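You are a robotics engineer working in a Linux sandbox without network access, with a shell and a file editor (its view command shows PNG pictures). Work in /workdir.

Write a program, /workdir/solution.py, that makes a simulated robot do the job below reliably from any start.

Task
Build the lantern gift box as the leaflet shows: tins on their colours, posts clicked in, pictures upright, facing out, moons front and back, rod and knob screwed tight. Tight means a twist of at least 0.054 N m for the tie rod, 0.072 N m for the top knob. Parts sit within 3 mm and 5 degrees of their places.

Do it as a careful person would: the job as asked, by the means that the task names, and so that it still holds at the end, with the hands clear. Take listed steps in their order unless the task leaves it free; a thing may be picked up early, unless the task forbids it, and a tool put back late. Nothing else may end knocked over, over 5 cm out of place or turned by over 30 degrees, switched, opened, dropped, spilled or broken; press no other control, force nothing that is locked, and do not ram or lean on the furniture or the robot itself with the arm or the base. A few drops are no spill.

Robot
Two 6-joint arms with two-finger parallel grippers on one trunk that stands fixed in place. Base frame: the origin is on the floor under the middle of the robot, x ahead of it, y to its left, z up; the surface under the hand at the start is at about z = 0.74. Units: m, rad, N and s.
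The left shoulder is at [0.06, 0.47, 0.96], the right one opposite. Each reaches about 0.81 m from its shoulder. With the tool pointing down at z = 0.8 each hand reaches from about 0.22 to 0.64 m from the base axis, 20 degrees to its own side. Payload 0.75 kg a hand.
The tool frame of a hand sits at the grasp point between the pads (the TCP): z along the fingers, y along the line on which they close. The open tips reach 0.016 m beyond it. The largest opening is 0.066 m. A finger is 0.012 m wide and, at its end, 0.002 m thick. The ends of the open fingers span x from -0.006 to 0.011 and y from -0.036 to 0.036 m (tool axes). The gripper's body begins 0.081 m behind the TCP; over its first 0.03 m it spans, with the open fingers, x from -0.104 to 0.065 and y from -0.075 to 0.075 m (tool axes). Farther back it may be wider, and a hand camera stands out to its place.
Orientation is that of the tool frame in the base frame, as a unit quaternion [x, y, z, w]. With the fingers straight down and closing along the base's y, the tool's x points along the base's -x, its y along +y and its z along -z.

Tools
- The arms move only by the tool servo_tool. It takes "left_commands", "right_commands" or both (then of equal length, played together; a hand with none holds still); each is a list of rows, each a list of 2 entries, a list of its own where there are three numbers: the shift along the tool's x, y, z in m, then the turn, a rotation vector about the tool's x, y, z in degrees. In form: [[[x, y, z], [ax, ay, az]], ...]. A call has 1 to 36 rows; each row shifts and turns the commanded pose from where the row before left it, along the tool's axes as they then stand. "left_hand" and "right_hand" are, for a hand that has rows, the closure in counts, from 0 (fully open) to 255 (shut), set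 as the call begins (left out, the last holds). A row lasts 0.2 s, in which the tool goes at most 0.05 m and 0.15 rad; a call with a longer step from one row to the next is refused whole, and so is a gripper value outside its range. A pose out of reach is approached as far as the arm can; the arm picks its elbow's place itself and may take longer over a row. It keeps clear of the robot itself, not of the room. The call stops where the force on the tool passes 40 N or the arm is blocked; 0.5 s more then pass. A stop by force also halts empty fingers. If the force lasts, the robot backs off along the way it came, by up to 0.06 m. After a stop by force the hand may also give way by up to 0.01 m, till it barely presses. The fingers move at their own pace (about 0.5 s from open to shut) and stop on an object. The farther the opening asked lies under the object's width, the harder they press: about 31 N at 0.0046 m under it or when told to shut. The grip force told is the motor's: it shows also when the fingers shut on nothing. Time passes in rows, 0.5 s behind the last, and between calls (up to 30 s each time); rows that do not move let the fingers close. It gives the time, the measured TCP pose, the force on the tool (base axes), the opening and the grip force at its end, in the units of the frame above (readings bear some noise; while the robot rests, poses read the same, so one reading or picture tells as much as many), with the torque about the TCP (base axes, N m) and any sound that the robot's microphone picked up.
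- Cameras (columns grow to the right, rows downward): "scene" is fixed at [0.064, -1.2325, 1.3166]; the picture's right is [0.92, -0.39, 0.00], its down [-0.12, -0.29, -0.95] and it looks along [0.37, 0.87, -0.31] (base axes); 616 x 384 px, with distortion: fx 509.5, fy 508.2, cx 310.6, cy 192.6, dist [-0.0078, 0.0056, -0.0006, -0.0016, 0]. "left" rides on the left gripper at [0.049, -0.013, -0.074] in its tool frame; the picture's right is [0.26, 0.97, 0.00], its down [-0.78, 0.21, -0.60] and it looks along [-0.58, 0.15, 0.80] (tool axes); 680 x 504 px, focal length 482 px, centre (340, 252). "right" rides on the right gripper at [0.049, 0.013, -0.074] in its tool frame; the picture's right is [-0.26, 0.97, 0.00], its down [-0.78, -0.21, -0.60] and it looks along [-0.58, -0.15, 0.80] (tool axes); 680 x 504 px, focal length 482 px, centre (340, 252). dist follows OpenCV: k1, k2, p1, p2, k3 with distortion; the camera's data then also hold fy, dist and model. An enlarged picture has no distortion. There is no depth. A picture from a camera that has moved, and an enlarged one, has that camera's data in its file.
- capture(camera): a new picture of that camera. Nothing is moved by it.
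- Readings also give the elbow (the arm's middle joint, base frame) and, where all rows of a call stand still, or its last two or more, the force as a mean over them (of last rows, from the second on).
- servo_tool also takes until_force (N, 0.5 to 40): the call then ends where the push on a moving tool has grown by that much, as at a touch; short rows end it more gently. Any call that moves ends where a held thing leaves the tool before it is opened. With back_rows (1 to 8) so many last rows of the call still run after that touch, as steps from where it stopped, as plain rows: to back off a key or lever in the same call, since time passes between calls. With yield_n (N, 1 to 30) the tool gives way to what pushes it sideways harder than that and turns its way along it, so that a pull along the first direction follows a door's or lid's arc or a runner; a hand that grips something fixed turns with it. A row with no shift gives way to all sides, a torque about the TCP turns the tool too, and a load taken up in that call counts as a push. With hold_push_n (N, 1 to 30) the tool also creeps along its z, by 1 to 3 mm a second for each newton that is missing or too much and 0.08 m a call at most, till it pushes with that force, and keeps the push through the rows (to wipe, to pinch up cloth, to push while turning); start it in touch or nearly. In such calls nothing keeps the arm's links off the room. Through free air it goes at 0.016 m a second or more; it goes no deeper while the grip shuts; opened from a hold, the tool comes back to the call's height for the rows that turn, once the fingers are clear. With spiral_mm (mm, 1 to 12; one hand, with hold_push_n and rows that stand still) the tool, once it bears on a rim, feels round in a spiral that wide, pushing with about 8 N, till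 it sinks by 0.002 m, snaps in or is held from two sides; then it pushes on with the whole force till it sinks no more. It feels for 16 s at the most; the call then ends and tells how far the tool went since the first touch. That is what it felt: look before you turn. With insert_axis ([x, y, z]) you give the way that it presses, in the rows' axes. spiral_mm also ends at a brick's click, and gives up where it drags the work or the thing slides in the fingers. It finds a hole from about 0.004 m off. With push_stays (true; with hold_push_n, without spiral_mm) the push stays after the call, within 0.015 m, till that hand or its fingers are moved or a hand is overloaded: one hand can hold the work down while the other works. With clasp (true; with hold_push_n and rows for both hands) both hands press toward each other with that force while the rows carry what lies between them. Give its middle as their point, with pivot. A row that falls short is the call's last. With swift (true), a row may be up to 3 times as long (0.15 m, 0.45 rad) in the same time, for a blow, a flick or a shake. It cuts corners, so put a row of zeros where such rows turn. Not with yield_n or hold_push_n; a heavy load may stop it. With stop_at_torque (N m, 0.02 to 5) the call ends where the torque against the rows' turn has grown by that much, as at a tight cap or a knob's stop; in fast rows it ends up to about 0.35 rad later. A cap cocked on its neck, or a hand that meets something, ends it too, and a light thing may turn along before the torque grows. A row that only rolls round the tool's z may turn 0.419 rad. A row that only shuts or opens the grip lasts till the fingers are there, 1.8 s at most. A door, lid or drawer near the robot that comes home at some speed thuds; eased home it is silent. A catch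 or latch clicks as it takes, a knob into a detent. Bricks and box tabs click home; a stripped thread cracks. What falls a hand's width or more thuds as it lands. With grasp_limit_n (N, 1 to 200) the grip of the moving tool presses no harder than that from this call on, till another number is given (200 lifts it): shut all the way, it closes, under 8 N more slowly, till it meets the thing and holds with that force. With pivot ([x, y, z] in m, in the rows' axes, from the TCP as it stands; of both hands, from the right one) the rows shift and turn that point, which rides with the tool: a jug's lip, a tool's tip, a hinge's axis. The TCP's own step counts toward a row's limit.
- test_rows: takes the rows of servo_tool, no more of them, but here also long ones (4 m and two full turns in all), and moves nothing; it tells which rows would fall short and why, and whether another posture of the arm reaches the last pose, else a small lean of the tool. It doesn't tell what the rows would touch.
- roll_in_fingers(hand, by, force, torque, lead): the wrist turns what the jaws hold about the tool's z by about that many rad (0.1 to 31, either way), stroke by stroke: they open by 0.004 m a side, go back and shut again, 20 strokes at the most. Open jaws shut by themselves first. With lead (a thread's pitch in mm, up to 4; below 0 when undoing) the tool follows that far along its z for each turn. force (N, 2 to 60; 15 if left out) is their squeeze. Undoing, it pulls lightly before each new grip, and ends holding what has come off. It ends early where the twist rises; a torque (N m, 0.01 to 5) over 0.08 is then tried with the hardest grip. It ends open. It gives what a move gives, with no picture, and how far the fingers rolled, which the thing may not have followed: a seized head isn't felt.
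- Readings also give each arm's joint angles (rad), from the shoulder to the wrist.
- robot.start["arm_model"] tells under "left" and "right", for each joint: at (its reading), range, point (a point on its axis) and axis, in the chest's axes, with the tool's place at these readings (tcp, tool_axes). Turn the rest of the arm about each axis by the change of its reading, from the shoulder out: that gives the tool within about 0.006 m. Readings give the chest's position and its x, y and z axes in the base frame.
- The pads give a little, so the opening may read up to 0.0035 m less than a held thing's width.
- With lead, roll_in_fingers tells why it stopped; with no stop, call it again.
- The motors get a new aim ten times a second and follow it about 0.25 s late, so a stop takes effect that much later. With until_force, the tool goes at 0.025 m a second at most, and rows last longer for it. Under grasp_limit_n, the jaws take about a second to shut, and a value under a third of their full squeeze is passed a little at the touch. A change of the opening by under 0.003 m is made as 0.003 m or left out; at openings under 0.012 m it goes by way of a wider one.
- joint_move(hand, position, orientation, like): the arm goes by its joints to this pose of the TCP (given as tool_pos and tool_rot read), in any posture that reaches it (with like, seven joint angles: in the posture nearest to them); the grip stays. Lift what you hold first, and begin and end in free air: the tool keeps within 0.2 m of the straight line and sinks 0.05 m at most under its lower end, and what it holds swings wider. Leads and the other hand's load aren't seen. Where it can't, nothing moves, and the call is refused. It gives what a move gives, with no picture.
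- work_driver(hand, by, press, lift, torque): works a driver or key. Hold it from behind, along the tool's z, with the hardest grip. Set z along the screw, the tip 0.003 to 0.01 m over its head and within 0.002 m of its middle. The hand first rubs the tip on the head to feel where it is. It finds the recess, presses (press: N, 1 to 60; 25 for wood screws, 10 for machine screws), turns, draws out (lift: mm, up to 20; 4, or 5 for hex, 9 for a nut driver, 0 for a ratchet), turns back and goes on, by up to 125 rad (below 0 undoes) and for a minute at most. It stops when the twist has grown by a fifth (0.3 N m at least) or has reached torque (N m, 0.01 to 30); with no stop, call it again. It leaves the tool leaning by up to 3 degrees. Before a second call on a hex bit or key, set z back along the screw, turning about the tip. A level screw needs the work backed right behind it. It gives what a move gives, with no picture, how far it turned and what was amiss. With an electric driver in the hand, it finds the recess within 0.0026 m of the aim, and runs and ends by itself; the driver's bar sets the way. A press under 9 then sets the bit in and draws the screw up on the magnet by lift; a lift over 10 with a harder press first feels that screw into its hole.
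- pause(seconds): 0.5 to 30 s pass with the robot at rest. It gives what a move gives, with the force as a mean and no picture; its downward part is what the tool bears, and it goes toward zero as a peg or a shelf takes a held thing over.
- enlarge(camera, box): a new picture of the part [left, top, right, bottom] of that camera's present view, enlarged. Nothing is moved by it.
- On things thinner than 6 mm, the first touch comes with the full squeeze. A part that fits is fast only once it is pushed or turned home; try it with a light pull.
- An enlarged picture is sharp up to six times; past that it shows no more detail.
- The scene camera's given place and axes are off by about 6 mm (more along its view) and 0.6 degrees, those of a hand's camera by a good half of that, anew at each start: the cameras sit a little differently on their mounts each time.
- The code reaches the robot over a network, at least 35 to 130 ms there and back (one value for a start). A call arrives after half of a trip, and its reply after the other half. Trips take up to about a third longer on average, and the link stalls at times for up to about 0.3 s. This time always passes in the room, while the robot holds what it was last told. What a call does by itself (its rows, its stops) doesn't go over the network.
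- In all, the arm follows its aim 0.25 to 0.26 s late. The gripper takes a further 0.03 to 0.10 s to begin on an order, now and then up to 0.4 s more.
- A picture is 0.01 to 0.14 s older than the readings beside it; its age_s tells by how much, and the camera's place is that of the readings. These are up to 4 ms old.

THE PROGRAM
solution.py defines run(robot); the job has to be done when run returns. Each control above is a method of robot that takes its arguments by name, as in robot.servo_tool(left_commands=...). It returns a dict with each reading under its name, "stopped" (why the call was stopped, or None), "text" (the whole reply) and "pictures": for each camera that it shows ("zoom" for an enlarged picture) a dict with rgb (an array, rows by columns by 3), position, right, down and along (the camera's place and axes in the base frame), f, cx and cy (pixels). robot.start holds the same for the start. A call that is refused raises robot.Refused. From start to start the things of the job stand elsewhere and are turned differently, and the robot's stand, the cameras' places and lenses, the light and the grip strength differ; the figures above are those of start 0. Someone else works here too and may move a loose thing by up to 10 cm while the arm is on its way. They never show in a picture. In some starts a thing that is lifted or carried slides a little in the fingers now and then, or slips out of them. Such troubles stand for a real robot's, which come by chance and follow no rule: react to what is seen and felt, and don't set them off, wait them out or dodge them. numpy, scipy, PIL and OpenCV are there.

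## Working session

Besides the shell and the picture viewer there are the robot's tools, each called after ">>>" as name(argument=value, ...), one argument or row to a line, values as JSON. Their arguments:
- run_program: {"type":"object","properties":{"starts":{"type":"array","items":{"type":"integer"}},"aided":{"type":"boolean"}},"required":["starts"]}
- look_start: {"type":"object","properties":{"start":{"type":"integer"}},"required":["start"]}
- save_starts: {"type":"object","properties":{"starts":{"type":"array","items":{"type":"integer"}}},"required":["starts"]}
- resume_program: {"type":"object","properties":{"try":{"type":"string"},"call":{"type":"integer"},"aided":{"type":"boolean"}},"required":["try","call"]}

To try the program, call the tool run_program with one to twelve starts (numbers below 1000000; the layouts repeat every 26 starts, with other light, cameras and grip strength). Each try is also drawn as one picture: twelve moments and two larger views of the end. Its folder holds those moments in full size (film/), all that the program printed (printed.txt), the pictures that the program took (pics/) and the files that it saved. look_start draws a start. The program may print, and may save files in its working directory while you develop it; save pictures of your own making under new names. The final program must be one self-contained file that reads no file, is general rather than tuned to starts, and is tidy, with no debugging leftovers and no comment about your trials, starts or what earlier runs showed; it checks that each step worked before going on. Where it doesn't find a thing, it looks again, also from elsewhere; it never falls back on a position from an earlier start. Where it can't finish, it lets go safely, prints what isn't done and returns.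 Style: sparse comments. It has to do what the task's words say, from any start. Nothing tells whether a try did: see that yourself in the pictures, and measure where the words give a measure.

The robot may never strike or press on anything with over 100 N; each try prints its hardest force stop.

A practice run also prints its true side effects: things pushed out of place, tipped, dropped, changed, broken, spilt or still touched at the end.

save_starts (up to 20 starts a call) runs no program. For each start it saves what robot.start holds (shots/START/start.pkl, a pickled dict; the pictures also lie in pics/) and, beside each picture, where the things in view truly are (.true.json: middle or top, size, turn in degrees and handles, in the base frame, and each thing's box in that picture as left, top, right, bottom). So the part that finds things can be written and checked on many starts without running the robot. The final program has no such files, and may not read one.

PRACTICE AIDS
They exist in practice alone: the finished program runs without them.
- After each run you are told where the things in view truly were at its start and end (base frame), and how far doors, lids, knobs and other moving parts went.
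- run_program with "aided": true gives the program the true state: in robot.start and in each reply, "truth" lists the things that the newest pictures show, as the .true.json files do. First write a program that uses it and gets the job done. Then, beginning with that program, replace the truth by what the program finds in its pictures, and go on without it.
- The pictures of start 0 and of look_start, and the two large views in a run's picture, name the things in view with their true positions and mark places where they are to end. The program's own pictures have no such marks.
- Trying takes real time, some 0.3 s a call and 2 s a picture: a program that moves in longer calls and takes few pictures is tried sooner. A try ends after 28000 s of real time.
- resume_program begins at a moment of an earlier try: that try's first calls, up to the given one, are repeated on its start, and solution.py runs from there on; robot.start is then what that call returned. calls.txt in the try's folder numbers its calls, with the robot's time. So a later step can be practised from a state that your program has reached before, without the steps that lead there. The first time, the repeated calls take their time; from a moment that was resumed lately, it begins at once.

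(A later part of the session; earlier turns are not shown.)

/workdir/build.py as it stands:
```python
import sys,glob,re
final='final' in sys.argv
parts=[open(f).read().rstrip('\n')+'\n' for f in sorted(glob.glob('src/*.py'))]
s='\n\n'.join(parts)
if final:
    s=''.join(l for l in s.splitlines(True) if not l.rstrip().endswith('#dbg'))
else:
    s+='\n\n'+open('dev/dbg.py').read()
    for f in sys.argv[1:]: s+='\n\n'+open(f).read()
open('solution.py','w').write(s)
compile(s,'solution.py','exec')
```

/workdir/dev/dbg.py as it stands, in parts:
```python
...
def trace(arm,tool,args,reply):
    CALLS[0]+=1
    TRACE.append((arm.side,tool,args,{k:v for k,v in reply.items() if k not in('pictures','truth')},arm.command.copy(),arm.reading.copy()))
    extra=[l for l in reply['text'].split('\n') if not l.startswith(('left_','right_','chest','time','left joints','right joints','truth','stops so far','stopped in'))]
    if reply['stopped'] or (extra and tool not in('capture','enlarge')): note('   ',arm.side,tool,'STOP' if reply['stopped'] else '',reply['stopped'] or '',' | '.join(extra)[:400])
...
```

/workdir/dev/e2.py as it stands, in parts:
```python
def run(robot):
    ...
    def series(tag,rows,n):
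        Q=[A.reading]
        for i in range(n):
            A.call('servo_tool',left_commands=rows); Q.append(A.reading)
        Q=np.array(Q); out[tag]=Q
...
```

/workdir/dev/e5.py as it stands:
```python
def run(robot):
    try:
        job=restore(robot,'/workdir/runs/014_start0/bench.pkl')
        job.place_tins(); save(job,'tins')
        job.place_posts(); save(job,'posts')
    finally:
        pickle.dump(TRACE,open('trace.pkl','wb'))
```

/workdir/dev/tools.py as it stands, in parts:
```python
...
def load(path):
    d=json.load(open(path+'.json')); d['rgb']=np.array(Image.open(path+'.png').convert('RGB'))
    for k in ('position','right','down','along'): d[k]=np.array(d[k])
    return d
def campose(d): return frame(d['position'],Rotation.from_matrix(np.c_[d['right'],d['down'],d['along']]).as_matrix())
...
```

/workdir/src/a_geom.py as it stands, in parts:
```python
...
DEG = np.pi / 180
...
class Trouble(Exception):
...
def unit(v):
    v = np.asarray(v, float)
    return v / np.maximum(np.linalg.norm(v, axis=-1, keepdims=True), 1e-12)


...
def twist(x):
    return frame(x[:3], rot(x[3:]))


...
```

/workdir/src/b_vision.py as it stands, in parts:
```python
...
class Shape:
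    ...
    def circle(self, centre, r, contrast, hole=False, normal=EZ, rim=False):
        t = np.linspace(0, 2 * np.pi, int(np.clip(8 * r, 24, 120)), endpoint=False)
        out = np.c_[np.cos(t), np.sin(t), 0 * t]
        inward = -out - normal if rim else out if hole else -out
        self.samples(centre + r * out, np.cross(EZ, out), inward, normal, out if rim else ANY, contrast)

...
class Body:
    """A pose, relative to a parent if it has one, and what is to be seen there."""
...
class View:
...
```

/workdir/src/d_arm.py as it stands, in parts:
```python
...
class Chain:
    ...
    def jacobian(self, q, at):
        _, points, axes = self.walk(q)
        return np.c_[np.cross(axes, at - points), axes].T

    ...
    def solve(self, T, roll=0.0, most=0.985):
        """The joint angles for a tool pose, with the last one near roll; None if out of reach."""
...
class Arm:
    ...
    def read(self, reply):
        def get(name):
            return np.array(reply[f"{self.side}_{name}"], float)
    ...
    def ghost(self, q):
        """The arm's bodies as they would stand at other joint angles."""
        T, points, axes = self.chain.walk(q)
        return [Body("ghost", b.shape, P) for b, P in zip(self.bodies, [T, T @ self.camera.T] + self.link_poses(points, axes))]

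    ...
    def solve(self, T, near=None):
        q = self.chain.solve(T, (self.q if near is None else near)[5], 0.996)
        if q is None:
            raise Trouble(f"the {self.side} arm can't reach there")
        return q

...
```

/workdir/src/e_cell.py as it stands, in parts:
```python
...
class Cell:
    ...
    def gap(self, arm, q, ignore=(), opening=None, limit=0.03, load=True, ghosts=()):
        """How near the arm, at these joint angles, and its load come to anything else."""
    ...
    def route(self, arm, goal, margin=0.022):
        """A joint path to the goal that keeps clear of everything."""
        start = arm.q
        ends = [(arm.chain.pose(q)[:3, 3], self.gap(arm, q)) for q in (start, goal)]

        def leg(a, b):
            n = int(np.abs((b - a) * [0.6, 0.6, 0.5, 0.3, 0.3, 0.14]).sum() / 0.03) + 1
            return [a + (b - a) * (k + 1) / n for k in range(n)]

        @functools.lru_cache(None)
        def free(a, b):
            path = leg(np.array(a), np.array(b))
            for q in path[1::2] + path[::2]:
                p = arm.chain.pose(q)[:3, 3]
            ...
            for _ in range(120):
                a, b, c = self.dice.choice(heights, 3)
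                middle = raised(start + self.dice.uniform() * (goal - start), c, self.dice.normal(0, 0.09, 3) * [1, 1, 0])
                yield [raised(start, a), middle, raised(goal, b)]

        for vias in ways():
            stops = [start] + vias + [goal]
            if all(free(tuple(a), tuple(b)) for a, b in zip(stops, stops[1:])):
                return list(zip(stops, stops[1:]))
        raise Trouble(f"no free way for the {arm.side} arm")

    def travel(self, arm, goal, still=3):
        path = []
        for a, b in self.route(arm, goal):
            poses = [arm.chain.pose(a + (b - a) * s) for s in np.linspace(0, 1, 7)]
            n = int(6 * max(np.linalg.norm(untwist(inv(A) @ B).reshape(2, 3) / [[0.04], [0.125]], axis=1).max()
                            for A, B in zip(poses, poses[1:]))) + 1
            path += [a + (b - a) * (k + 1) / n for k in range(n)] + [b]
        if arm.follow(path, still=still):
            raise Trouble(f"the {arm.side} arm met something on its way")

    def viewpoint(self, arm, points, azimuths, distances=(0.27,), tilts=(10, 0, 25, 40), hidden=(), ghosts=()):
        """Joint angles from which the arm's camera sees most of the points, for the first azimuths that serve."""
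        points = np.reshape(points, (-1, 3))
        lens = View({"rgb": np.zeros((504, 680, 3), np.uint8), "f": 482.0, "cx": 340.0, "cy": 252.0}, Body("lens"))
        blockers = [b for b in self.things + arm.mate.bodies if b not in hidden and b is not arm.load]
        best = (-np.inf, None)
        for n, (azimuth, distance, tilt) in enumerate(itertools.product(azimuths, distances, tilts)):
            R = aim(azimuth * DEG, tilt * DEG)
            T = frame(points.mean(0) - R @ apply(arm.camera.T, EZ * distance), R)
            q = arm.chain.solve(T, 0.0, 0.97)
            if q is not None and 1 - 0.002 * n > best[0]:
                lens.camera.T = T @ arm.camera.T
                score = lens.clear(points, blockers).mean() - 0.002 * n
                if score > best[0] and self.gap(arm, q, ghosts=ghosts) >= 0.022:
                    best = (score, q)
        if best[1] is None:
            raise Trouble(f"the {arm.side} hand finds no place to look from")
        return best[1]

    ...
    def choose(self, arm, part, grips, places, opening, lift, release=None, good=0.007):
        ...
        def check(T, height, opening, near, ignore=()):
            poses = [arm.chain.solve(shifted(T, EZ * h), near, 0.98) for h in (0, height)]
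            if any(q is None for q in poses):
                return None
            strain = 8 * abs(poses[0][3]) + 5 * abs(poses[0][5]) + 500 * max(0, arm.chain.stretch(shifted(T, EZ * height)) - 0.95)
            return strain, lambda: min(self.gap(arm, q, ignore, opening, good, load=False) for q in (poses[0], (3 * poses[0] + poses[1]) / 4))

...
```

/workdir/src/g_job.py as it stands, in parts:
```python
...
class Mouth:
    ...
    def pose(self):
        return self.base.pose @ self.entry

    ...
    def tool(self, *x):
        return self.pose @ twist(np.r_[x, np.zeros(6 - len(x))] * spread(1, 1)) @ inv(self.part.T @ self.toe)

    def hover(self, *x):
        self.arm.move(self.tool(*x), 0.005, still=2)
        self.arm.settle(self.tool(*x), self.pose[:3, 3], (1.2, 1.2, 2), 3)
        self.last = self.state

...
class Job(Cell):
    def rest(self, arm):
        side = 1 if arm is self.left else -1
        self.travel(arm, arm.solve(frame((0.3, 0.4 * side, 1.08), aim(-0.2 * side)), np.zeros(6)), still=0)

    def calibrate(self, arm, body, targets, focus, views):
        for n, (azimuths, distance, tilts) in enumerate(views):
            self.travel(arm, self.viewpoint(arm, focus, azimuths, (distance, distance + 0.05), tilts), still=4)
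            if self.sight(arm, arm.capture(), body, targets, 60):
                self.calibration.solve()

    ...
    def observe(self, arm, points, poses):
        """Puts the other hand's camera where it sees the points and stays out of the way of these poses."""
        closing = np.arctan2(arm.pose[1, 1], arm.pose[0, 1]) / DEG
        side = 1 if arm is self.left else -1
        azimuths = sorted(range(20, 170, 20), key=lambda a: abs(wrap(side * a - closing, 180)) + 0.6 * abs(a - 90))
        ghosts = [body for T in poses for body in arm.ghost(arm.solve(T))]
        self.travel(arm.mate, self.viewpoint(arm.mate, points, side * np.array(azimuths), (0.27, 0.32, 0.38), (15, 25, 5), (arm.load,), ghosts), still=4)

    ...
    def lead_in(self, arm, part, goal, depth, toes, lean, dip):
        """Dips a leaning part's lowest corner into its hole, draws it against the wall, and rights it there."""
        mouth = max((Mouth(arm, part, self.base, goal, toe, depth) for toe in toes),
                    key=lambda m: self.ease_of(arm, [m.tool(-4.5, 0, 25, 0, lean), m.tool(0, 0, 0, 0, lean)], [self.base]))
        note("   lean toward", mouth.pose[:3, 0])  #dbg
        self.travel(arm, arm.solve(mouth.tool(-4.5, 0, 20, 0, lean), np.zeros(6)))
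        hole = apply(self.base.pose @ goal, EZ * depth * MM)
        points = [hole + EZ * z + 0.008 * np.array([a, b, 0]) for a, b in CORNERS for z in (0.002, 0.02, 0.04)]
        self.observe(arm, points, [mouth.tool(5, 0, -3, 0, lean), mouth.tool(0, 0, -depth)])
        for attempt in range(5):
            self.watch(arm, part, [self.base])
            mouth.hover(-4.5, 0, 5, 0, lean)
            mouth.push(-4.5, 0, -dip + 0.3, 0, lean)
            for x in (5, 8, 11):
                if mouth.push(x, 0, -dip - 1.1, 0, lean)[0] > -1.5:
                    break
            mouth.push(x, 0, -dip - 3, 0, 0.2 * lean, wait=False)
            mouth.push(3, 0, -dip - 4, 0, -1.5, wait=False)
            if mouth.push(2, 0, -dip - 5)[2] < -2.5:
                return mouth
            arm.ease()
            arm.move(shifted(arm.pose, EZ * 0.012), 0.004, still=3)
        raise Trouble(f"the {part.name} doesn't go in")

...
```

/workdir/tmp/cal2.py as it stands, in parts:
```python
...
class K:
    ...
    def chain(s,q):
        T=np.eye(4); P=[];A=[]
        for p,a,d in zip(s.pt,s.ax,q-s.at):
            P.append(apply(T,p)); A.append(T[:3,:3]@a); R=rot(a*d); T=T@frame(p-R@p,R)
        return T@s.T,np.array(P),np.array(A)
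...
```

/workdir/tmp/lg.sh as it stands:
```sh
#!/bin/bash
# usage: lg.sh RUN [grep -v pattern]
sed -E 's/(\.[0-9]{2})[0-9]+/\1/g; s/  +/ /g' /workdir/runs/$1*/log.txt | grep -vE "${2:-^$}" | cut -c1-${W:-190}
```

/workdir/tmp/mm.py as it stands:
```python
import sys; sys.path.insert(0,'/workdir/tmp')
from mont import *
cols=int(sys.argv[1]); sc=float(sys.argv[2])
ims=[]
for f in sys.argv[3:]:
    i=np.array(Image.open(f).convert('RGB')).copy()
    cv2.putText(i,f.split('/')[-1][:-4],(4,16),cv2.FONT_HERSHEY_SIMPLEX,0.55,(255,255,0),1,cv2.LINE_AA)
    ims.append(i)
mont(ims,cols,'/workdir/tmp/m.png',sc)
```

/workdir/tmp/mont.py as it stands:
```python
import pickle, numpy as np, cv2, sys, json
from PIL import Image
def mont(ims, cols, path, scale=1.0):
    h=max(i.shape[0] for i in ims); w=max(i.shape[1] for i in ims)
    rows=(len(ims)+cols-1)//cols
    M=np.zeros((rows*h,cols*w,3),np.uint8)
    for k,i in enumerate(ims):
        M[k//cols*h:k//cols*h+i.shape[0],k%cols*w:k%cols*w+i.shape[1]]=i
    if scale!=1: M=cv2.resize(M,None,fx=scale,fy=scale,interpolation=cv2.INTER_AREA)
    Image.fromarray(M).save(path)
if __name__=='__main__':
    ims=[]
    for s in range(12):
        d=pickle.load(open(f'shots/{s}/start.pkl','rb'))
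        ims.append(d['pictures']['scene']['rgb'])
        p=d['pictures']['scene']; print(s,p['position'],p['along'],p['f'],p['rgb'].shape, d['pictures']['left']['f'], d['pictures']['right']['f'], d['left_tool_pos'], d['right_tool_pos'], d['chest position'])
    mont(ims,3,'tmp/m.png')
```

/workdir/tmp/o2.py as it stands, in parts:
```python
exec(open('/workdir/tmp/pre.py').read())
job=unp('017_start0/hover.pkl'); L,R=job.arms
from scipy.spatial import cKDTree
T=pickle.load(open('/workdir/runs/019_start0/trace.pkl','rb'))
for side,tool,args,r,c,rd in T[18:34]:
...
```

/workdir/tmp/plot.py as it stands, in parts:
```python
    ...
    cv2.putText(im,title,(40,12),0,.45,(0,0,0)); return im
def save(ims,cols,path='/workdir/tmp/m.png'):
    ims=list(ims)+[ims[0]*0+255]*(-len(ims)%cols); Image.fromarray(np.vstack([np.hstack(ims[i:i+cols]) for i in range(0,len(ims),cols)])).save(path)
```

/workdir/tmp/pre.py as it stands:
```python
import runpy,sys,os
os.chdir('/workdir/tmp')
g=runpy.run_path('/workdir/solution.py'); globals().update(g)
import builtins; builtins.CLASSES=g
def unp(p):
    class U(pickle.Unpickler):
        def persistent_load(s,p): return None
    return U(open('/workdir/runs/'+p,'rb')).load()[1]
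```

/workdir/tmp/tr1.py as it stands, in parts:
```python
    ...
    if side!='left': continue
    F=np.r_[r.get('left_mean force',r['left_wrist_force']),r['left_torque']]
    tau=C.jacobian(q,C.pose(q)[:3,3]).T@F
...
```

```bash
cd /workdir && python - <<'E'
s=open('src/g_job.py').read()
s=s.replace('''        closing = np.arctan2(arm.pose[1, 1], arm.pose[0, 1]) / DEG
''','''        closing = np.arctan2(poses[0][1, 1], poses[0][0, 1]) / DEG
''')
s=s.replace("ghosts = [body for T in poses for body in arm.ghost(arm.solve(T))]","ghosts = [body for T in poses for body in arm.ghost(arm.solve(T, np.zeros(6)))]")
s=s.replace('''        self.travel(arm, arm.solve(mouth.tool(-4.5, 0, 20, 0, lean), np.zeros(6)))
        hole =''','''        hole =''')
s=s.replace('''        self.observe(arm, points, [mouth.tool(5, 0, -3, 0, lean), mouth.tool(0, 0, -depth)])
''','''        self.observe(arm, points, [mouth.tool(-4.5, 0, 20, 0, lean), mouth.tool(5, 0, -3, 0, lean), mouth.tool(0, 0, -depth)])
        self.travel(arm, arm.solve(mouth.tool(-4.5, 0, 20, 0, lean), np.zeros(6)))
''')
a=s.index('    def rest(self'); b=s.index('    def calibrate(')
rest=s[a:b]; s=s[:a]+s[b:]
open('src/g_job.py','w').write(s)
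s=open('src/e_cell.py').read()
s=s.replace("    def travel(self, arm, goal, still=3):\n        path = []\n        for a, b in self.route(arm, goal):",
rest.replace("still=0)","0, False)")+'''    def travel(self, arm, goal, still=3, make_way=True):
        legs, path = self.route(arm, goal), []
        if legs is None and make_way:
            self.rest(arm.mate)
            legs = self.route(arm, goal)
        if legs is None:
            raise Trouble(f"no free way for the {arm.side} arm")
        for a, b in legs:''')
s=s.replace('''                return list(zip(stops, stops[1:]))
        raise Trouble(f"no free way for the {arm.side} arm")''','''                return list(zip(stops, stops[1:]))
        return None''')
s=s.replace('''        def leg(a, b):''','''        if min(self.gap(arm, goal, self.things), 0.01) < min(self.gap(arm, goal, self.things + arm.mate.bodies), 0.01):
            return None

        def leg(a, b):''').replace("for q in (start, goal)]\n\n        if min","for q in (start, goal)]\n        if min")
s=s.replace("blockers = [b for b in self.things + arm.mate.bodies if","blockers = [b for b in [*self.things, *(ghosts[:4] or arm.mate.bodies)] if")
s=s.replace("self.gap(arm, q, ghosts=ghosts) >= 0.022:","self.gap(arm, q, arm.mate.bodies if ghosts else (), ghosts=ghosts) >= 0.022:")
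s=s.replace("self.gap(arm, q, ignore, opening, good, load=False)","self.gap(arm, q, [*ignore, *arm.mate.bodies], opening, good, load=False)")
open('src/e_cell.py','w').write(s)
E
python build.py dev/aided.py dev/e5.py
```

```text
(no output)
```

>>> resume_program(
  try="014_start0",
  call=51,
)

```text
start 0: the program ran to its end; ended at 571 s after 227 calls; force stops 0; side effects: none; picture: runs/021_start0/film.png
truly, at the start (base frame, m): lantern base middle [0.548, -0.011, 0.76], turned -102.0 degrees; tea tin middle [0.447, 0.213, 0.799], turned -90.0 degrees; tea tin middle [0.447, 0.349, 0.799], turned -90.0 degrees; tea tin middle [0.447, 0.145, 0.799], turned -90.0 degrees; tea tin middle [0.447, 0.281, 0.799], turned -90.0 degrees; moon panel middle [0.602, 0.316, 0.815], turned -90.0 degrees; blossom panel middle [0.602, 0.18, 0.815], turned -90.0 degrees; moon panel middle [0.665, 0.316, 0.815], turned -90.0 degrees; blossom panel middle [0.665, 0.18, 0.815], turned -90.0 degrees; large roof middle [0.635, -0.305, 0.775], turned -91.0 degrees; small roof middle [0.428, -0.205, 0.766], turned 127.0 degrees; corner post middle [0.522, 0.3, 0.825], turned -90.0 degrees; corner post middle [0.522, 0.248, 0.825], turned -90.0 degrees; corner post middle [0.522, 0.196, 0.825], turned -90.0 degrees; corner post middle [0.522, 0.144, 0.825], turned -90.0 degrees; tie rod middle [0.522, 0.352, 0.852], turned -90.0 degrees
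truly, at the end (base frame, m): lantern base middle [0.286, -0.006, 0.76], turned -90.0 degrees; tea tin middle [0.257, 0.023, 0.8], turned -133.0 degrees; tea tin middle [0.258, -0.035, 0.8], turned -92.0 degrees; tea tin middle [0.315, -0.034, 0.8], turned -133.0 degrees; tea tin middle [0.315, 0.023, 0.8], turned -136.0 degrees; moon panel middle [0.602, 0.316, 0.815], turned -90.0 degrees; blossom panel middle [0.602, 0.18, 0.815], turned -90.0 degrees; moon panel middle [0.665, 0.316, 0.815], turned -90.0 degrees; blossom panel middle [0.665, 0.18, 0.815], turned -90.0 degrees; large roof middle [0.635, -0.305, 0.775], turned -91.0 degrees; small roof middle [0.428, -0.205, 0.766], turned 127.0 degrees; corner post middle [0.221, -0.072, 0.831], turned 90.0 degrees; corner post middle [0.353, -0.071, 0.831], turned 91.0 degrees; corner post middle [0.22, 0.06, 0.831], turned -89.0 degrees; corner post middle [0.352, 0.061, 0.831], turned -89.0 degrees; tie rod middle [0.522, 0.352, 0.852], turned -90.0 degrees
```

```bash
cd /workdir && tmp/lg.sh 021 'settle|take |gripped|choose'
```

```text
[51] TIN 1 1
[59] lean toward [-0.71 0.71 -0. ]
[63] watch tin [(67, 0.84), (160, 0.87), (347, 0.62), (87, 1.0)] [ 0.33 -0.06 -0.38 -0.11 -0.46 0.01] [ 0.17 0.05 0.18 0.06 0.01 -0.07] doubt [0.19 0.18 0.24]
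[68] push [-4.5 0. -3.7 0. 10. 0. ] -> [-2.79 1.04 -4.21 -0.13 9.83 -0.24] [ 0.1 -0.9 2.8]
[69] push [ 5. 0. -5.1 0. 10. 0. ] -> [ 4.29 -2.19 -7.5 -0.19 9.98 0.12] [ 6.9 -11. -2.6]
[70] push [ 2. 0. -9. 0. 0. 0.] -> [ 4.86 -1.76 -12.21 -0.33 -0.46 0.36] [ 6.6 -10.5 -1.1]
[71] push [ 0. 0. -16. 0. 0. 0.] -> [ -0.67 -0.13 -13.73 -0.12 0.24 -0.01] [-5.1 10.4 5.1]
[74] TIN -1 -1
[82] lean toward [-0.71 0.71 -0. ]
[86] watch tin [(55, 0.66), (136, 0.74), (159, 0.38), (207, 1.0)] [-0.3 0.86 -0.79 0.56 -0.67 -0.04] [-0.19 -0.15 0.53 -0.03 0.01 0.1 ] doubt [0.16 0.18 0.14]
[91] push [-4.5 0. -3.7 0. 10. 0. ] -> [-7.1 1.5 -1.04 0.18 10.46 -0.2 ] [ 0.5 -1.7 2.6]
[92] push [ 5. 0. -5.1 0. 10. 0. ] -> [ 0.38 0.4 -2.7 0.17 10.68 0.01] [ 4.4 -7.4 -4.3]
[93] push [ 2. 0. -9. 0. 0. 0.] -> [-0.03 0.47 -8.73 0.06 -0.11 0.12] [ 4.1 -7.6 -2.9]
[94] push [ 0. 0. -16. 0. 0. 0.] -> [ -2.63 0.95 -13.55 0.06 0.32 -0.03] [-3.6 7.4 2.1]
[97] TIN -1 1
[104] lean toward [-0. 1. 0.]
[108] watch tin [(88, 0.8), (149, 0.80), (400, 0.90), (179, 1.0)] [ 0.22 0.05 -0.49 0.08 -0.88 -0.01] [-0.5 -0.07 -0.61 0.09 0.04 -0.04] doubt [0.15 0.12 0.14]
[112] push [-4.5 0. -3.7 0. 10. 0. ] -> [-4.03 1.28 -2.83 0.24 9.78 -0.09] [-0.9 2.6 1.5]
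[113] push [ 5. 0. -5.1 0. 10. 0. ] -> [ 0.61 0.54 -1.07 -0.05 10.52 0.07] [ 3.5 -8.6 -1.9]
[114] push [ 2. 0. -9. 0. 0. 0.] -> [ 1.39 -2.68 0.01 -0.42 0.17 0.31] [ 2. -5.3 2.8]
[118] watch tin [(61, 0.60), (158, 0.84), (380, 0.92), (167, 0.94)] [-0.08 0. 0.06 -0.04 0.55 0. ] [ 0.4 0.51 -0.1 0.07 -0.01 -0.02] doubt [0.16 0.13 0.11]
[122] push [-4.5 0. -3.7 0. 10. 0. ] -> [-4.38 -0.17 -4.77 0.05 9.88 -0.09] [0.5 0. 3.7]
[123] push [ 5. 0. -5.1 0. 10. 0. ] -> [ 1.11 2.01 -5.68 -0.08 10.54 -0.57] [ 4.7 -10. -2.7]
[124] push [ 2. 0. -9. 0. 0. 0.] -> [ 1.91 1.52 -11.21 0.11 -0.44 -0.61] [ 3.2 -8. -1.2]
[125] push [ 0. 0. -16. 0. 0. 0.] -> [ -0.63 -0.11 -13.53 -0.15 0.04 -0.6 ] [-2.7 5.4 5.4]
[128] TIN 1 -1
[139] lean toward [-0.71 0.71 -0. ]
[144] watch tin [(0, 0.0), (165, 0.89), (0, 0.0), (47, 0.95)] [-0.68 -0.62 -0.49 -0.23 -1.03 0.04] [ 0.16 -0.56 0.35 0.03 -0.01 0.13] doubt [0.49 0.49 0.53]
[147] push [-4.5 0. -3.7 0. 10. 0. ] -> [-5.97 1.99 -2.42 0.19 10.13 -0.66] [-0.2 -0.8 1.4]
[148] push [ 5. 0. -5.1 0. 10. 0. ] -> [ 0.81 -0.28 -3.86 -0.06 10.42 -0.31] [ 4.3 -9.4 -4.3]
[149] push [ 2. 0. -9. 0. 0. 0.] -> [ 0.17 -0.35 -10.03 -0.1 0.08 -0.38] [ 5. -8.1 -2. ]
[150] push [ 0. 0. -16. 0. 0. 0.] -> [ -0.95 0.01 -14.04 0.05 0.1 -0.48] [-3.8 9.7 4.5]
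[153] SAVED tins real 114
[153] POST -1 1
[162] lean toward [-0.71 0.7 -0. ]
[166] watch post [(63, 0.46), (220, 0.60), (193, 0.45), (63, 0.9)] [-1.14 -0.19 -0.34 -0.36 0.43 1.06] [ 0.21 0.02 -0.17 -0.03 -0.01 -0.15] doubt [0.21 0.25 0.41]
[171] push [-4.5 0. -2.3 0. 15. 0. ] -> [-7.85 0.12 -0.77 -0.1 15.57 -0.3 ] [ 0.6 -0.4 2. ]
[172] push [ 5. 0. -3.7 0. 15. 0. ] -> [ 0.41 -0.1 -1.45 -0.04 15.61 -0.19] [ 6.1 -6.3 -3. ]
[173] push [ 2. 0. -7.6 0. 0. 0. ] -> [-2.65 0.73 -4.2 0.1 0.81 -0.52] [ 2.3 -4.4 -0.2]
[174] push [ 0. 0. -12. 0. 0. 0.] -> [ -2.35 0.81 -12.39 0.02 0.42 -0.53] [-3.8 6.6 0.7]
[175] push [ 0. 0. -15. 0. 0. 0.] -> [ -2.97 0.85 -12.57 0.03 0.54 -0.52] [-2.9 3.8 6.5]
[176] push [ 0. 0. -17. 0. 0. 0.] -> [ -3.07 0.85 -12.52 0.02 0.57 -0.65] [-2.7 4.1 8.8]
[177] push [ 0. 0. -19. 0. 0. 0.] -> [ -3.13 1.01 -12.58 0.04 0.58 -0.65] [-3.1 5.4 10.3]
[178] push [ 0. 0. -21. 0. 0. 0.] -> [ -4.43 2.05 -13.1 0.27 0.81 -0.51] [-2.5 5.1 11.6]
[179] push [ 0. 0. -23. 0. 0. 0.] -> [ -5.34 2.23 -13.24 0.27 0.99 -0.69] [-2.1 3.6 13.3]
[180] push [ 0. 0. -25. 0. 0. 0.] -> [ -5.97 2.31 -13.24 0.28 1.11 -0.69] [-3. 5.9 15.7]
[182] watch post [(42, 0.57), (187, 0.49), (169, 0.43), (85, 0.89)] [ 0.09 -0.22 -2.5 0.92 2.87 -0.19] [-0.18 0.33 0.1 -0.07 0. 0.09] doubt [0.11 0.29 0.96]
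[182] seen [ -1.37 0.48 -10.5 -1.08 -1.56 -0.69]
[185] POST -1 -1
[194] lean toward [-0.71 0.71 0. ]
[198] watch post [(85, 0.44), (170, 0.47), (11, 0.04), (200, 0.95)] [-0.85 0.91 3.77 0.14 -0.54 0.04] [-0.36 -0.48 0.39 -0.07 -0.06 -0.05] doubt [0.1 0.2 0.36]
[200] push [-4.5 0. -2.3 0. 15. 0. ] -> [-6.31 1.83 0.05 0.24 15.39 0.06] [ 0.1 -1.1 2.2]
[201] push [ 5. 0. -3.7 0. 15. 0. ] -> [ 3.51 1.27 -1.68 -0.04 14.98 -0.35] [ 3.2 -6.4 -1.8]
[202] push [ 2. 0. -7.6 0. 0. 0. ] -> [ 0.02 2.07 -4.8 0.26 0.19 -0.5 ] [ 3. -7. -0.5]
[203] push [ 0. 0. -12. 0. 0. 0.] -> [-2.36 3.05 -4.99 0.42 0.58 -0.5 ] [-5. 7.3 8.9]
[204] push [ 0. 0. -15. 0. 0. 0.] -> [-4.08 3.62 -4.82 0.54 0.9 -0.5 ] [-1.6 0.9 14.2]
[205] push [ 0. 0. -17. 0. 0. 0.] -> [-5.82 4.18 -4.99 0.62 1.25 -0.56] [-1.5 0.6 17. ]
[206] push [ 0. 0. -19. 0. 0. 0.] -> [-7.06 4.75 -5.06 0.74 1.54 -0.57] [-1.6 0.1 18.3]
[207] push [ 0. 0. -21. 0. 0. 0.] -> [-8.94 5.52 -5.1 0.89 1.91 -0.6 ] [-1.4 2. 19.3]
[208] push [ 0. 0. -23. 0. 0. 0.] -> [-9.71 6.08 -5.15 0.97 2.06 -0.61] [-1.4 1.2 21.6]
[209] push [ 0. 0. -25. 0. 0. 0.] -> [ -5.05 3.02 -18.57 0.39 1.01 -0.64] [-0.2 -1.5 9.8]
[211] watch post [(22, 0.18), (194, 0.55), (7, 0.03), (178, 0.97)] [-1.11 0.32 0.9 0.7 3.2 0.65] [ 0.08 0.36 -0.14 0.03 0.01 0.09] doubt [0.13 0.34 0.3 ]
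[211] seen [ -1.17 0.5 -18.92 -1.27 -1.77 -1.36]
[214] POST 1 1
[222] lean toward [-0.7 -0.71 -0. ]
[226] watch post [(120, 0.82), (239, 0.70), (154, 0.51), (0, 0.0)] [-0.26 0.22 -0.91 0.18 0.41 -0.96] [ 0.75 -0.64 -0.01 -0.06 0.02 -0.06] doubt [1.11 0.31 0.72]
[231] push [-4.5 0. -2.3 0. 15. 0. ] -> [-2.66 0.29 -2.15 0.32 14.86 -0.11] [-4.6 8.1 1. ]
[232] push [ 5. 0. -3.7 0. 15. 0. ] -> [-0.02 1.13 -4.11 0.02 15.53 0.11] [-5.1 13.1 0.4]
[233] push [ 2. 0. -7.6 0. 0. 0. ] -> [ 1.29 0.2 -9.4 0.03 0.11 0.17] [-4.6 8.1 -0.8]
[234] push [ 0. 0. -12. 0. 0. 0.] -> [ 1.39 0.42 -12.74 0.32 -0.19 0.01] [ 4.6 -8.1 5.9]
[235] push [ 0. 0. -15. 0. 0. 0.] -> [ 1.41 1.24 -12.44 0.51 -0.22 0.05] [ 2.3 -5.3 7.6]
[236] push [ 0. 0. -17. 0. 0. 0.] -> [ 1.62 2.1 -12.51 0.72 -0.31 -0. ] [ 2.4 -5.9 8. ]
[237] push [ 0. 0. -19. 0. 0. 0.] -> [ 1.79 2.09 -12.47 0.7 -0.39 0.03] [ 0.2 -1.4 8. ]
[238] push [ 0. 0. -21. 0. 0. 0.] -> [ 1.58 2.95 -12.67 0.9 -0.42 0.04] [ 0.1 -0.7 9.3]
[239] push [ 0. 0. -23. 0. 0. 0.] -> [ 2.18 3.87 -12.7 1.1 -0.52 0.1 ] [-0.2 -1.4 9.8]
[240] push [ 0. 0. -25. 0. 0. 0.] -> [ 2.62 4.77 -12.85 1.3 -0.66 0.21] [-3.8 4.3 9.4]
[242] watch post [(118, 0.83), (224, 0.65), (135, 0.48), (15, 1.0)] [-0.56 0.05 0.14 0.11 4.51 -0.56] [-0.66 0.92 -0.08 -0.03 0.06 0. ] doubt [0.14 0.23 0.56]
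[242] seen [ -0.44 -0.05 -12.89 -2.06 2.3 0.73]
[245] POST 1 -1
[254] lean toward [-0.71 0.71 0. ]
[259] watch post [(50, 0.25), (194, 0.62), (43, 0.18), (55, 1.0)] [-0.34 0.09 -0. 0.13 0.16 0.07] [ 0.19 0.25 -0.58 -0. 0.05 0.07] doubt [1.13 0.42 0.68]
[264] push [-4.5 0. -2.3 0. 15. 0. ] -> [-4.92 0.87 -1.43 -0.02 15.13 -0.12] [-0.2 0.3 3.7]
[265] push [ 5. 0. -3.7 0. 15. 0. ] -> [ 1.08 0.24 -3.02 0.15 15.74 0.12] [ 3.8 -10. -1.2]
[266] push [ 2. 0. -7.6 0. 0. 0. ] -> [ 1.71 -0.03 -11.48 -0.26 -0.3 0.29] [ 5.2 -12.6 -0.7]
[267] push [ 0. 0. -12. 0. 0. 0.] -> [ 0.57 0.65 -12.54 -0.26 0.01 -0.09] [-4. 10.8 1.6]
[268] push [ 0. 0. -15. 0. 0. 0.] -> [ -2.26 2.12 -12.52 0.01 0.52 -0.18] [ 0. -5.8 7.4]
[269] push [ 0. 0. -17. 0. 0. 0.] -> [ -2.75 2.32 -12.61 0.05 0.61 -0.18] [ 0.2 -4.4 7.9]
[270] push [ 0. 0. -19. 0. 0. 0.] -> [ -3.15 2.15 -12.63 0.09 0.64 -0.14] [-1.1 2.6 8.1]
[271] push [ 0. 0. -21. 0. 0. 0.] -> [ -4.88 3.76 -12.67 0.38 0.94 -0.1 ] [ 0.2 -2.4 9.9]
[272] push [ 0. 0. -23. 0. 0. 0.] -> [ -6.22 4.6 -12.98 0.53 1.2 -0.11] [ 0.2 -3.5 11.6]
[273] push [ 0. 0. -25. 0. 0. 0.] -> [ -7.25 5.28 -13.25 0.66 1.45 -0.11] [ 1. -5.6 13.9]
[275] watch post [(57, 0.45), (202, 0.62), (23, 0.10), (85, 1.0)] [-1.03 0.26 0.09 0.68 4.52 0.16] [ 0.45 -0.09 -0.62 0.01 -0.01 -0.05] doubt [0.17 0.45 0.82]
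[275] seen [ -0.09 -0.43 -12.12 -2.09 -2.28 -0.22]
[278] SAVED posts real 245
```

```bash
cd /workdir && cat > tmp/o3.py <<'E'
exec(open('/workdir/tmp/pre.py').read())
job=unp('017_start0/hover.pkl'); L,R=job.arms
X=[];Y=[]
for run in ('021_start0','019_start0','018_start0'):
    T=pickle.load(open(f'/workdir/runs/{run}/trace.pkl','rb')); prev=None
    for side,tool,args,r,c,rd in T:
        if side!='left' : continue
        rows=args.get('left_commands')
        P=L.chain.pose(c)
        for s,t in rows: P=P@twist(np.r_[s,np.array(t)*DEG])
        cq=L.chain.solve(P,c[5],.999)
        J=L.chain.jacobian(rd,L.chain.pose(rd)[:3,3])
        tau=J.T@np.r_[r['left_wrist_force'],r['left_torque']]
        cur=(cq-rd,tau,rd)
        if prev is not None and np.abs(rd-prev[2]).max()<.03 and not r['stopped'] and 'reach' not in r['text']:
            X.append(cur[0]-prev[0]); Y.append(cur[1]-prev[1])
        prev=cur
X=np.array(X);Y=np.array(Y); print(len(X))
for j in range(6):
    k=(X[:,j]@Y[:,j])/(X[:,j]@X[:,j]); k2=(Y[:,j]@Y[:,j])/(X[:,j]@Y[:,j]); print(j,round(k,1),round(k2,1),'sd x mrad',round(X[:,j].std()*1e3,1),'corr',round(np.corrcoef(X[:,j],Y[:,j])[0,1],2))
print(np.round(np.linalg.lstsq(X,Y,rcond=None)[0].T))
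sys.path.insert(0,'/workdir/tmp')
im=np.full((300,1800,3),255,np.uint8)
for j in range(6):
    sx=140/np.abs(X[:,j]).max(); sy=140/np.abs(Y[:,j]).max()
    for x,y in zip(X[:,j],Y[:,j]): cv2.circle(im,(int(300*j+150+x*sx),int(150-y*sy)),2,(0,0,0),-1)
    cv2.putText(im,f'{140/sx*1e3:.0f}mrad {140/sy:.2f}Nm',(300*j+5,15),0,.5,(0,0,255))
cv2.imwrite('/workdir/tmp/m.png',im)
E
python tmp/o3.py
```

```text
168
0 -0.3 -137.9 sd x mrad 74.3 corr -0.04
1 -63.2 -248.5 sd x mrad 13.6 corr -0.5
2 -61.6 -325.2 sd x mrad 14.7 corr -0.43
3 -2.8 -287.0 sd x mrad 7.2 corr -0.1
4 1.3 1314.2 sd x mrad 33.3 corr 0.03
5 -0.0 -22.6 sd x mrad 163.4 corr -0.02
[[ -41.    2.    4.  -43.    5.  -18.]
 [  30.  -85. -164.   27.  -56.   13.]
 [   3.   28. -255.   13. -178.   17.]
 [ -19.    1.    2.  -21.    5.   -9.]
 [  -7.   57. -130.   -2. -124.   11.]
 [  -4.   -0.   -1.    0.    0.   -2.]]
```

View /workdir/tmp/m.png

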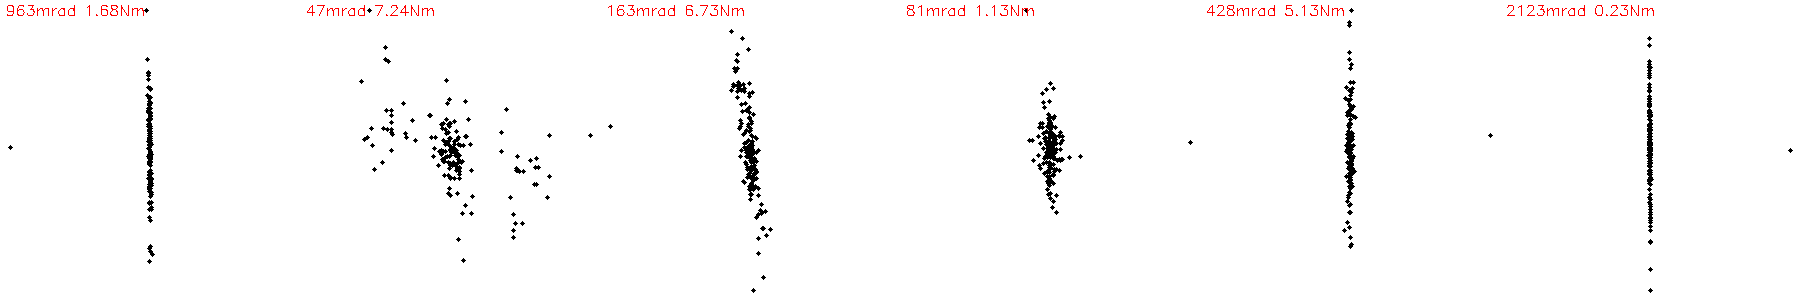

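```bash
cd /workdir && cat > tmp/o3.py <<'E'
exec(open('/workdir/tmp/pre.py').read())
job=unp('017_start0/hover.pkl'); L,R=job.arms
T=pickle.load(open(f'/workdir/runs/021_start0/trace.pkl','rb'))
lag=[]
for side,tool,args,r,c,rd in T:
    if side!='left' : continue
    rows=args.get('left_commands'); P=L.chain.pose(c)
    for s,t in rows: P=P@twist(np.r_[s,np.array(t)*DEG])
    cq=L.chain.solve(P,c[5],.999); p=L.chain.pose(rd)[:3,3]
    if r['left_wrist_force'][2]>6.4 and r['left_opening']<.02: print(r['time'],((cq-rd)*1e3).round(),'Jz',(-L.chain.jacobian(rd,p)[2]*1000).round(),np.array(r['left_wrist_force']),np.array(r['left_torque']))
E
python tmp/o3.py
```

```text
400.9 [ 6. 11.  8.  4. -8. -0.] Jz [  0. 503. 286. -12.  14.  -0.] [-2.9  3.8  6.5] [ 0.06 -0.05  0.06]
401.9 [  6.  14.  10.   5. -13.   1.] Jz [  0. 503. 286. -12.  14.  -0.] [-2.7  4.1  8.8] [0.23 0.07 0.07]
402.9 [  6.  16.  12.   9. -18.   1.] Jz [  0. 503. 286. -12.  14.  -0.] [-3.1  5.4 10.3] [0.33 0.16 0.02]
404.0 [  6.  18.  14.   5. -17.   1.] Jz [  0. 504. 287. -12.  15.  -0.] [-2.5  5.1 11.6] [0.27 0.17 0.02]
405.1 [  6.  21.  16.   5. -19.   3.] Jz [  0. 505. 287. -12.  15.  -0.] [-2.1  3.6 13.3] [ 0.27  0.24 -0.01]
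406.1 [  6.  24.  18.   5. -21.   3.] Jz [  0. 505. 288. -12.  16.  -0.] [-3.   5.9 15.7] [ 0.29  0.27 -0.14]
451.0 [ -4.  17.  -2.   9. -11.  -4.] Jz [  0. 439. 263.  -0.   1.  -0.] [-5.   7.3  8.9] [0.17 0.3  0.  ]
452.3 [ -4.  22.  12.   9. -13.  -4.] Jz [  0. 440. 265.  -0.   3.  -0.] [-1.6  0.9 14.2] [0.3  0.34 0.01]
453.3 [ -4.  25.  14.  11. -12.  -4.] Jz [  0. 441. 266.  -0.   4.  -0.] [-1.5  0.6 17. ] [ 0.3   0.36 -0.03]
454.4 [ -4.  29.  14.  11. -11.  -4.] Jz [  0. 442. 267.  -0.   5.  -0.] [-1.6  0.1 18.3] [0.29 0.4  0.04]
455.4 [ -4.  33.  16.  11. -10.  -4.] Jz [  0. 444. 268.  -0.   6.  -0.] [-1.4  2.  19.3] [ 0.33  0.35 -0.05]
456.5 [ -4.  36.  18.  11. -12.  -4.] Jz [  0. 444. 269.  -0.   7.  -0.] [-1.4  1.2 21.6] [ 0.32  0.39 -0.03]
457.5 [-4. 15.  9. 13. -3. -4.] Jz [  0. 441. 259.   0.   3.  -0.] [-0.2 -1.5  9.8] [ 0.02  0.08 -0.01]
504.8 [ -5.  -0.  22.   7. -10.  -4.] Jz [  0. 616. 350. -37.  56.  -0.] [ 2.3 -5.3  7.6] [0.24 0.14 0.06]
505.8 [ -5.   2.  23.   5. -10.  -2.] Jz [  0. 616. 351. -37.  57.  -0.] [ 2.4 -5.9  8. ] [0.25 0.17 0.02]
506.9 [ -5.   5.  25.   4. -14.  -3.] Jz [  0. 616. 351. -37.  57.  -0.] [ 0.2 -1.4  8. ] [0.23 0.14 0.04]
507.9 [ -4.   8.  25.   4. -14.  -2.] Jz [  0. 617. 351. -37.  58.  -0.] [ 0.1 -0.7  9.3] [0.29 0.22 0.07]
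509.0 [ -4.  10.  26.   4. -13.  -3.] Jz [  0. 618. 352. -37.  58.  -0.] [-0.2 -1.4  9.8] [0.29 0.24 0.08]
510.0 [ -4.  13.  26.   2. -12.  -4.] Jz [  0. 618. 352. -37.  59.  -0.] [-3.8  4.3  9.4] [-0.04  0.09  0.11]
560.9 [ -9.   1.  19.  12. -15.  -3.] Jz [  0. 565. 313.  -3.  17.  -0.] [ 0.  -5.8  7.4] [0.26 0.14 0.06]
561.9 [ -9.   2.  23.  12. -18.  -3.] Jz [  0. 565. 313.  -3.  18.  -0.] [ 0.2 -4.4  7.9] [ 0.31  0.14 -0.03]
563.0 [ -8.   4.  26.  11. -23.  -3.] Jz [  0. 565. 314.  -3.  18.  -0.] [-1.1  2.6  8.1] [ 0.32  0.12 -0.03]
564.0 [ -8.   6.  30.   9. -21.  -3.] Jz [  0. 567. 315.  -4.  19.  -0.] [ 0.2 -2.4  9.9] [ 0.27  0.11 -0.01]
565.0 [ -8.   8.  31.   9. -19.  -3.] Jz [  0. 568. 316.  -4.  20.  -0.] [ 0.2 -3.5 11.6] [ 0.26  0.14 -0.05]
566.1 [ -8.  11.  31.   9. -17.  -3.] Jz [  0. 568. 317.  -4.  21.  -0.] [ 1.  -5.6 13.9] [ 0.26  0.22 -0.07]
```

```bash
cd /workdir && cd runs/021_start0 && ls s*watch* | tr '\n' ' '; cd ../..; python tmp/mm.py 3 0.7 $(ls runs/021_start0/s0{086,144,166,198,226,259}_*watch.jpg | awk 'NR%2==1')
```

```text
s0063_2_watch.jpg s0063_3_watch.jpg s0086_5_watch.jpg s0086_6_watch.jpg s0108_8_watch.jpg s0108_9_watch.jpg s0118_10_watch.jpg s0118_11_watch.jpg s0144_13_watch.jpg s0144_14_watch.jpg s0166_16_watch.jpg s0166_17_watch.jpg s0182_18_watch.jpg s0182_19_watch.jpg s0198_21_watch.jpg s0198_22_watch.jpg s0211_23_watch.jpg s0211_24_watch.jpg s0226_26_watch.jpg s0226_27_watch.jpg s0242_28_watch.jpg s0242_29_watch.jpg s0259_31_watch.jpg s0259_32_watch.jpg s0275_33_watch.jpg s0275_34_watch.jpg 
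```

View /workdir/tmp/m.png

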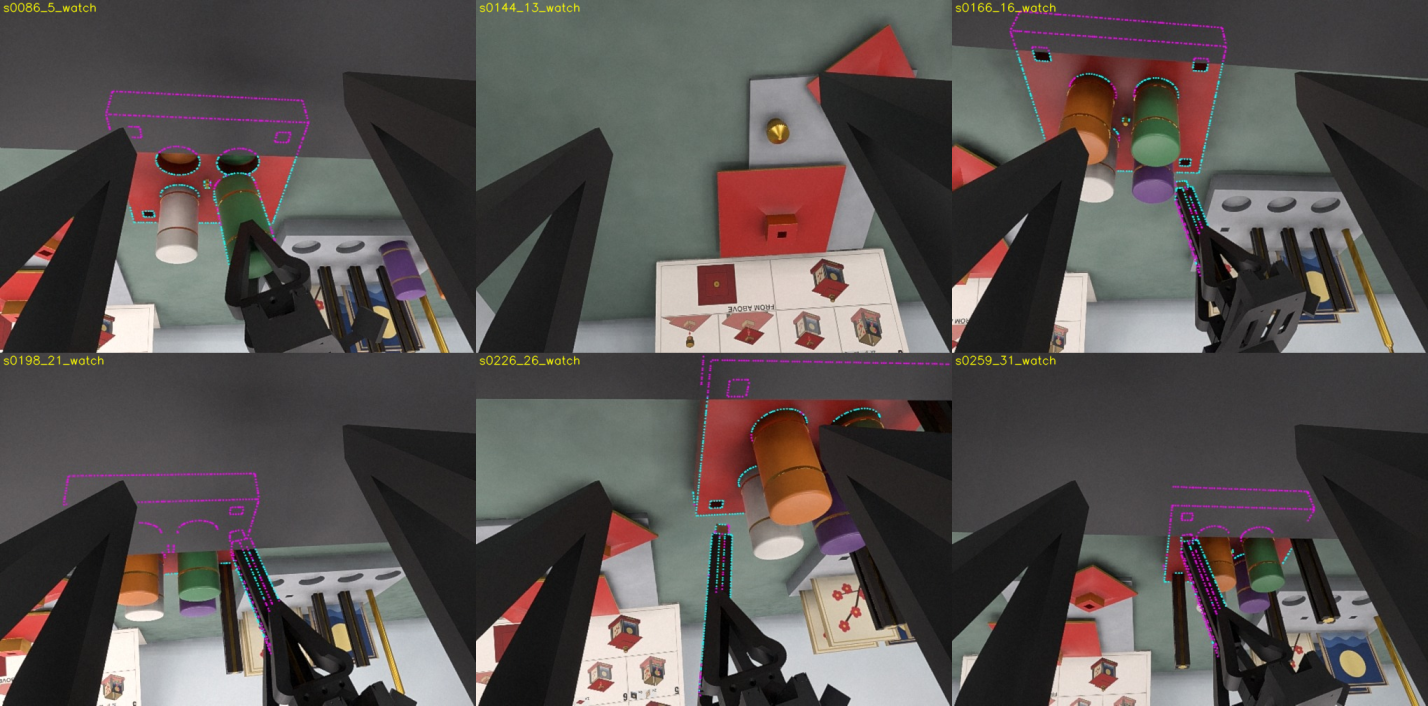

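```bash
cd /workdir && cat > tmp/o4.py <<'E'
exec(open('/workdir/tmp/pre.py').read()); exec(open('/workdir/dev/tools.py').read())
rows=[]
for f in sorted(glob.glob('/workdir/runs/021_start0/pics/*_right.png')):
    d=load(f[:-4]); v=View(d,Body('c',T=campose(d))); im=v.image
    if d['position'][1]<-.3: continue
    g=(im[...,1]-im[...,2]>4)&(im[...,1]>90)|(im[...,0]>im[...,1]+50)
    for col in (250,330,400):
        r=np.flatnonzero(g[:,col])
        if len(r) and r[0]>5:
            ray=v.ray([col,r[0]]); p=v.camera.place
            n=unit([ray[2],-ray[0]]); rows.append((*n,n@p[[0,2]]))
rows=np.array(rows); w=np.ones(len(rows))
for _ in range(20):
    x=np.linalg.lstsq(rows[:,:2]*w[:,None],rows[:,2]*w,rcond=None)[0]; e=rows[:,:2]@x-rows[:,2]; w=1/(1+(e/.004)**2)
print(x,np.round(e*1000))
for s in range(0,26,3):
    d=pickle.load(open(f'/workdir/shots/{s}/start.pkl','rb')); print(s,d['chest position'],np.array(d['arm_model']['left']['point'])[:2].ravel())
E
python tmp/o4.py
```

```text
[0.176 0.834] [  1.  -0.  -1.   1.  25.  -2.   2.  -0.  -1.   2.   0.  -1.   1.  -0.  -2.   4.  -2.  -0.  -1.  -1.   0.  -0.  -1.   2.  22.  14.   2. 116.  -0.]
0 [-0.0, 0.0, 0.9601] [ 0.06   0.47  -0.048  0.06   0.47   0.   ]
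3 [-0.0001, -0.0001, 0.9601] [ 0.06   0.47  -0.048  0.06   0.47   0.   ]
6 [-0.0001, 0.0, 0.96] [ 0.06   0.47  -0.048  0.06   0.47   0.   ]
9 [-0.0001, -0.0001, 0.9601] [ 0.06   0.47  -0.048  0.06   0.47   0.   ]
12 [0.0, 0.0002, 0.96] [ 0.06   0.47  -0.048  0.06   0.47   0.   ]
15 [0.0, 0.0001, 0.9601] [ 0.06   0.47  -0.048  0.06   0.47   0.   ]
18 [-0.0002, 0.0001, 0.9599] [ 0.06   0.47  -0.048  0.06   0.47   0.   ]
21 [-0.0, 0.0001, 0.9601] [ 0.06   0.47  -0.048  0.06   0.47   0.   ]
24 [-0.0001, 0.0, 0.9601] [ 0.06   0.47  -0.048  0.06   0.47   0.   ]
```

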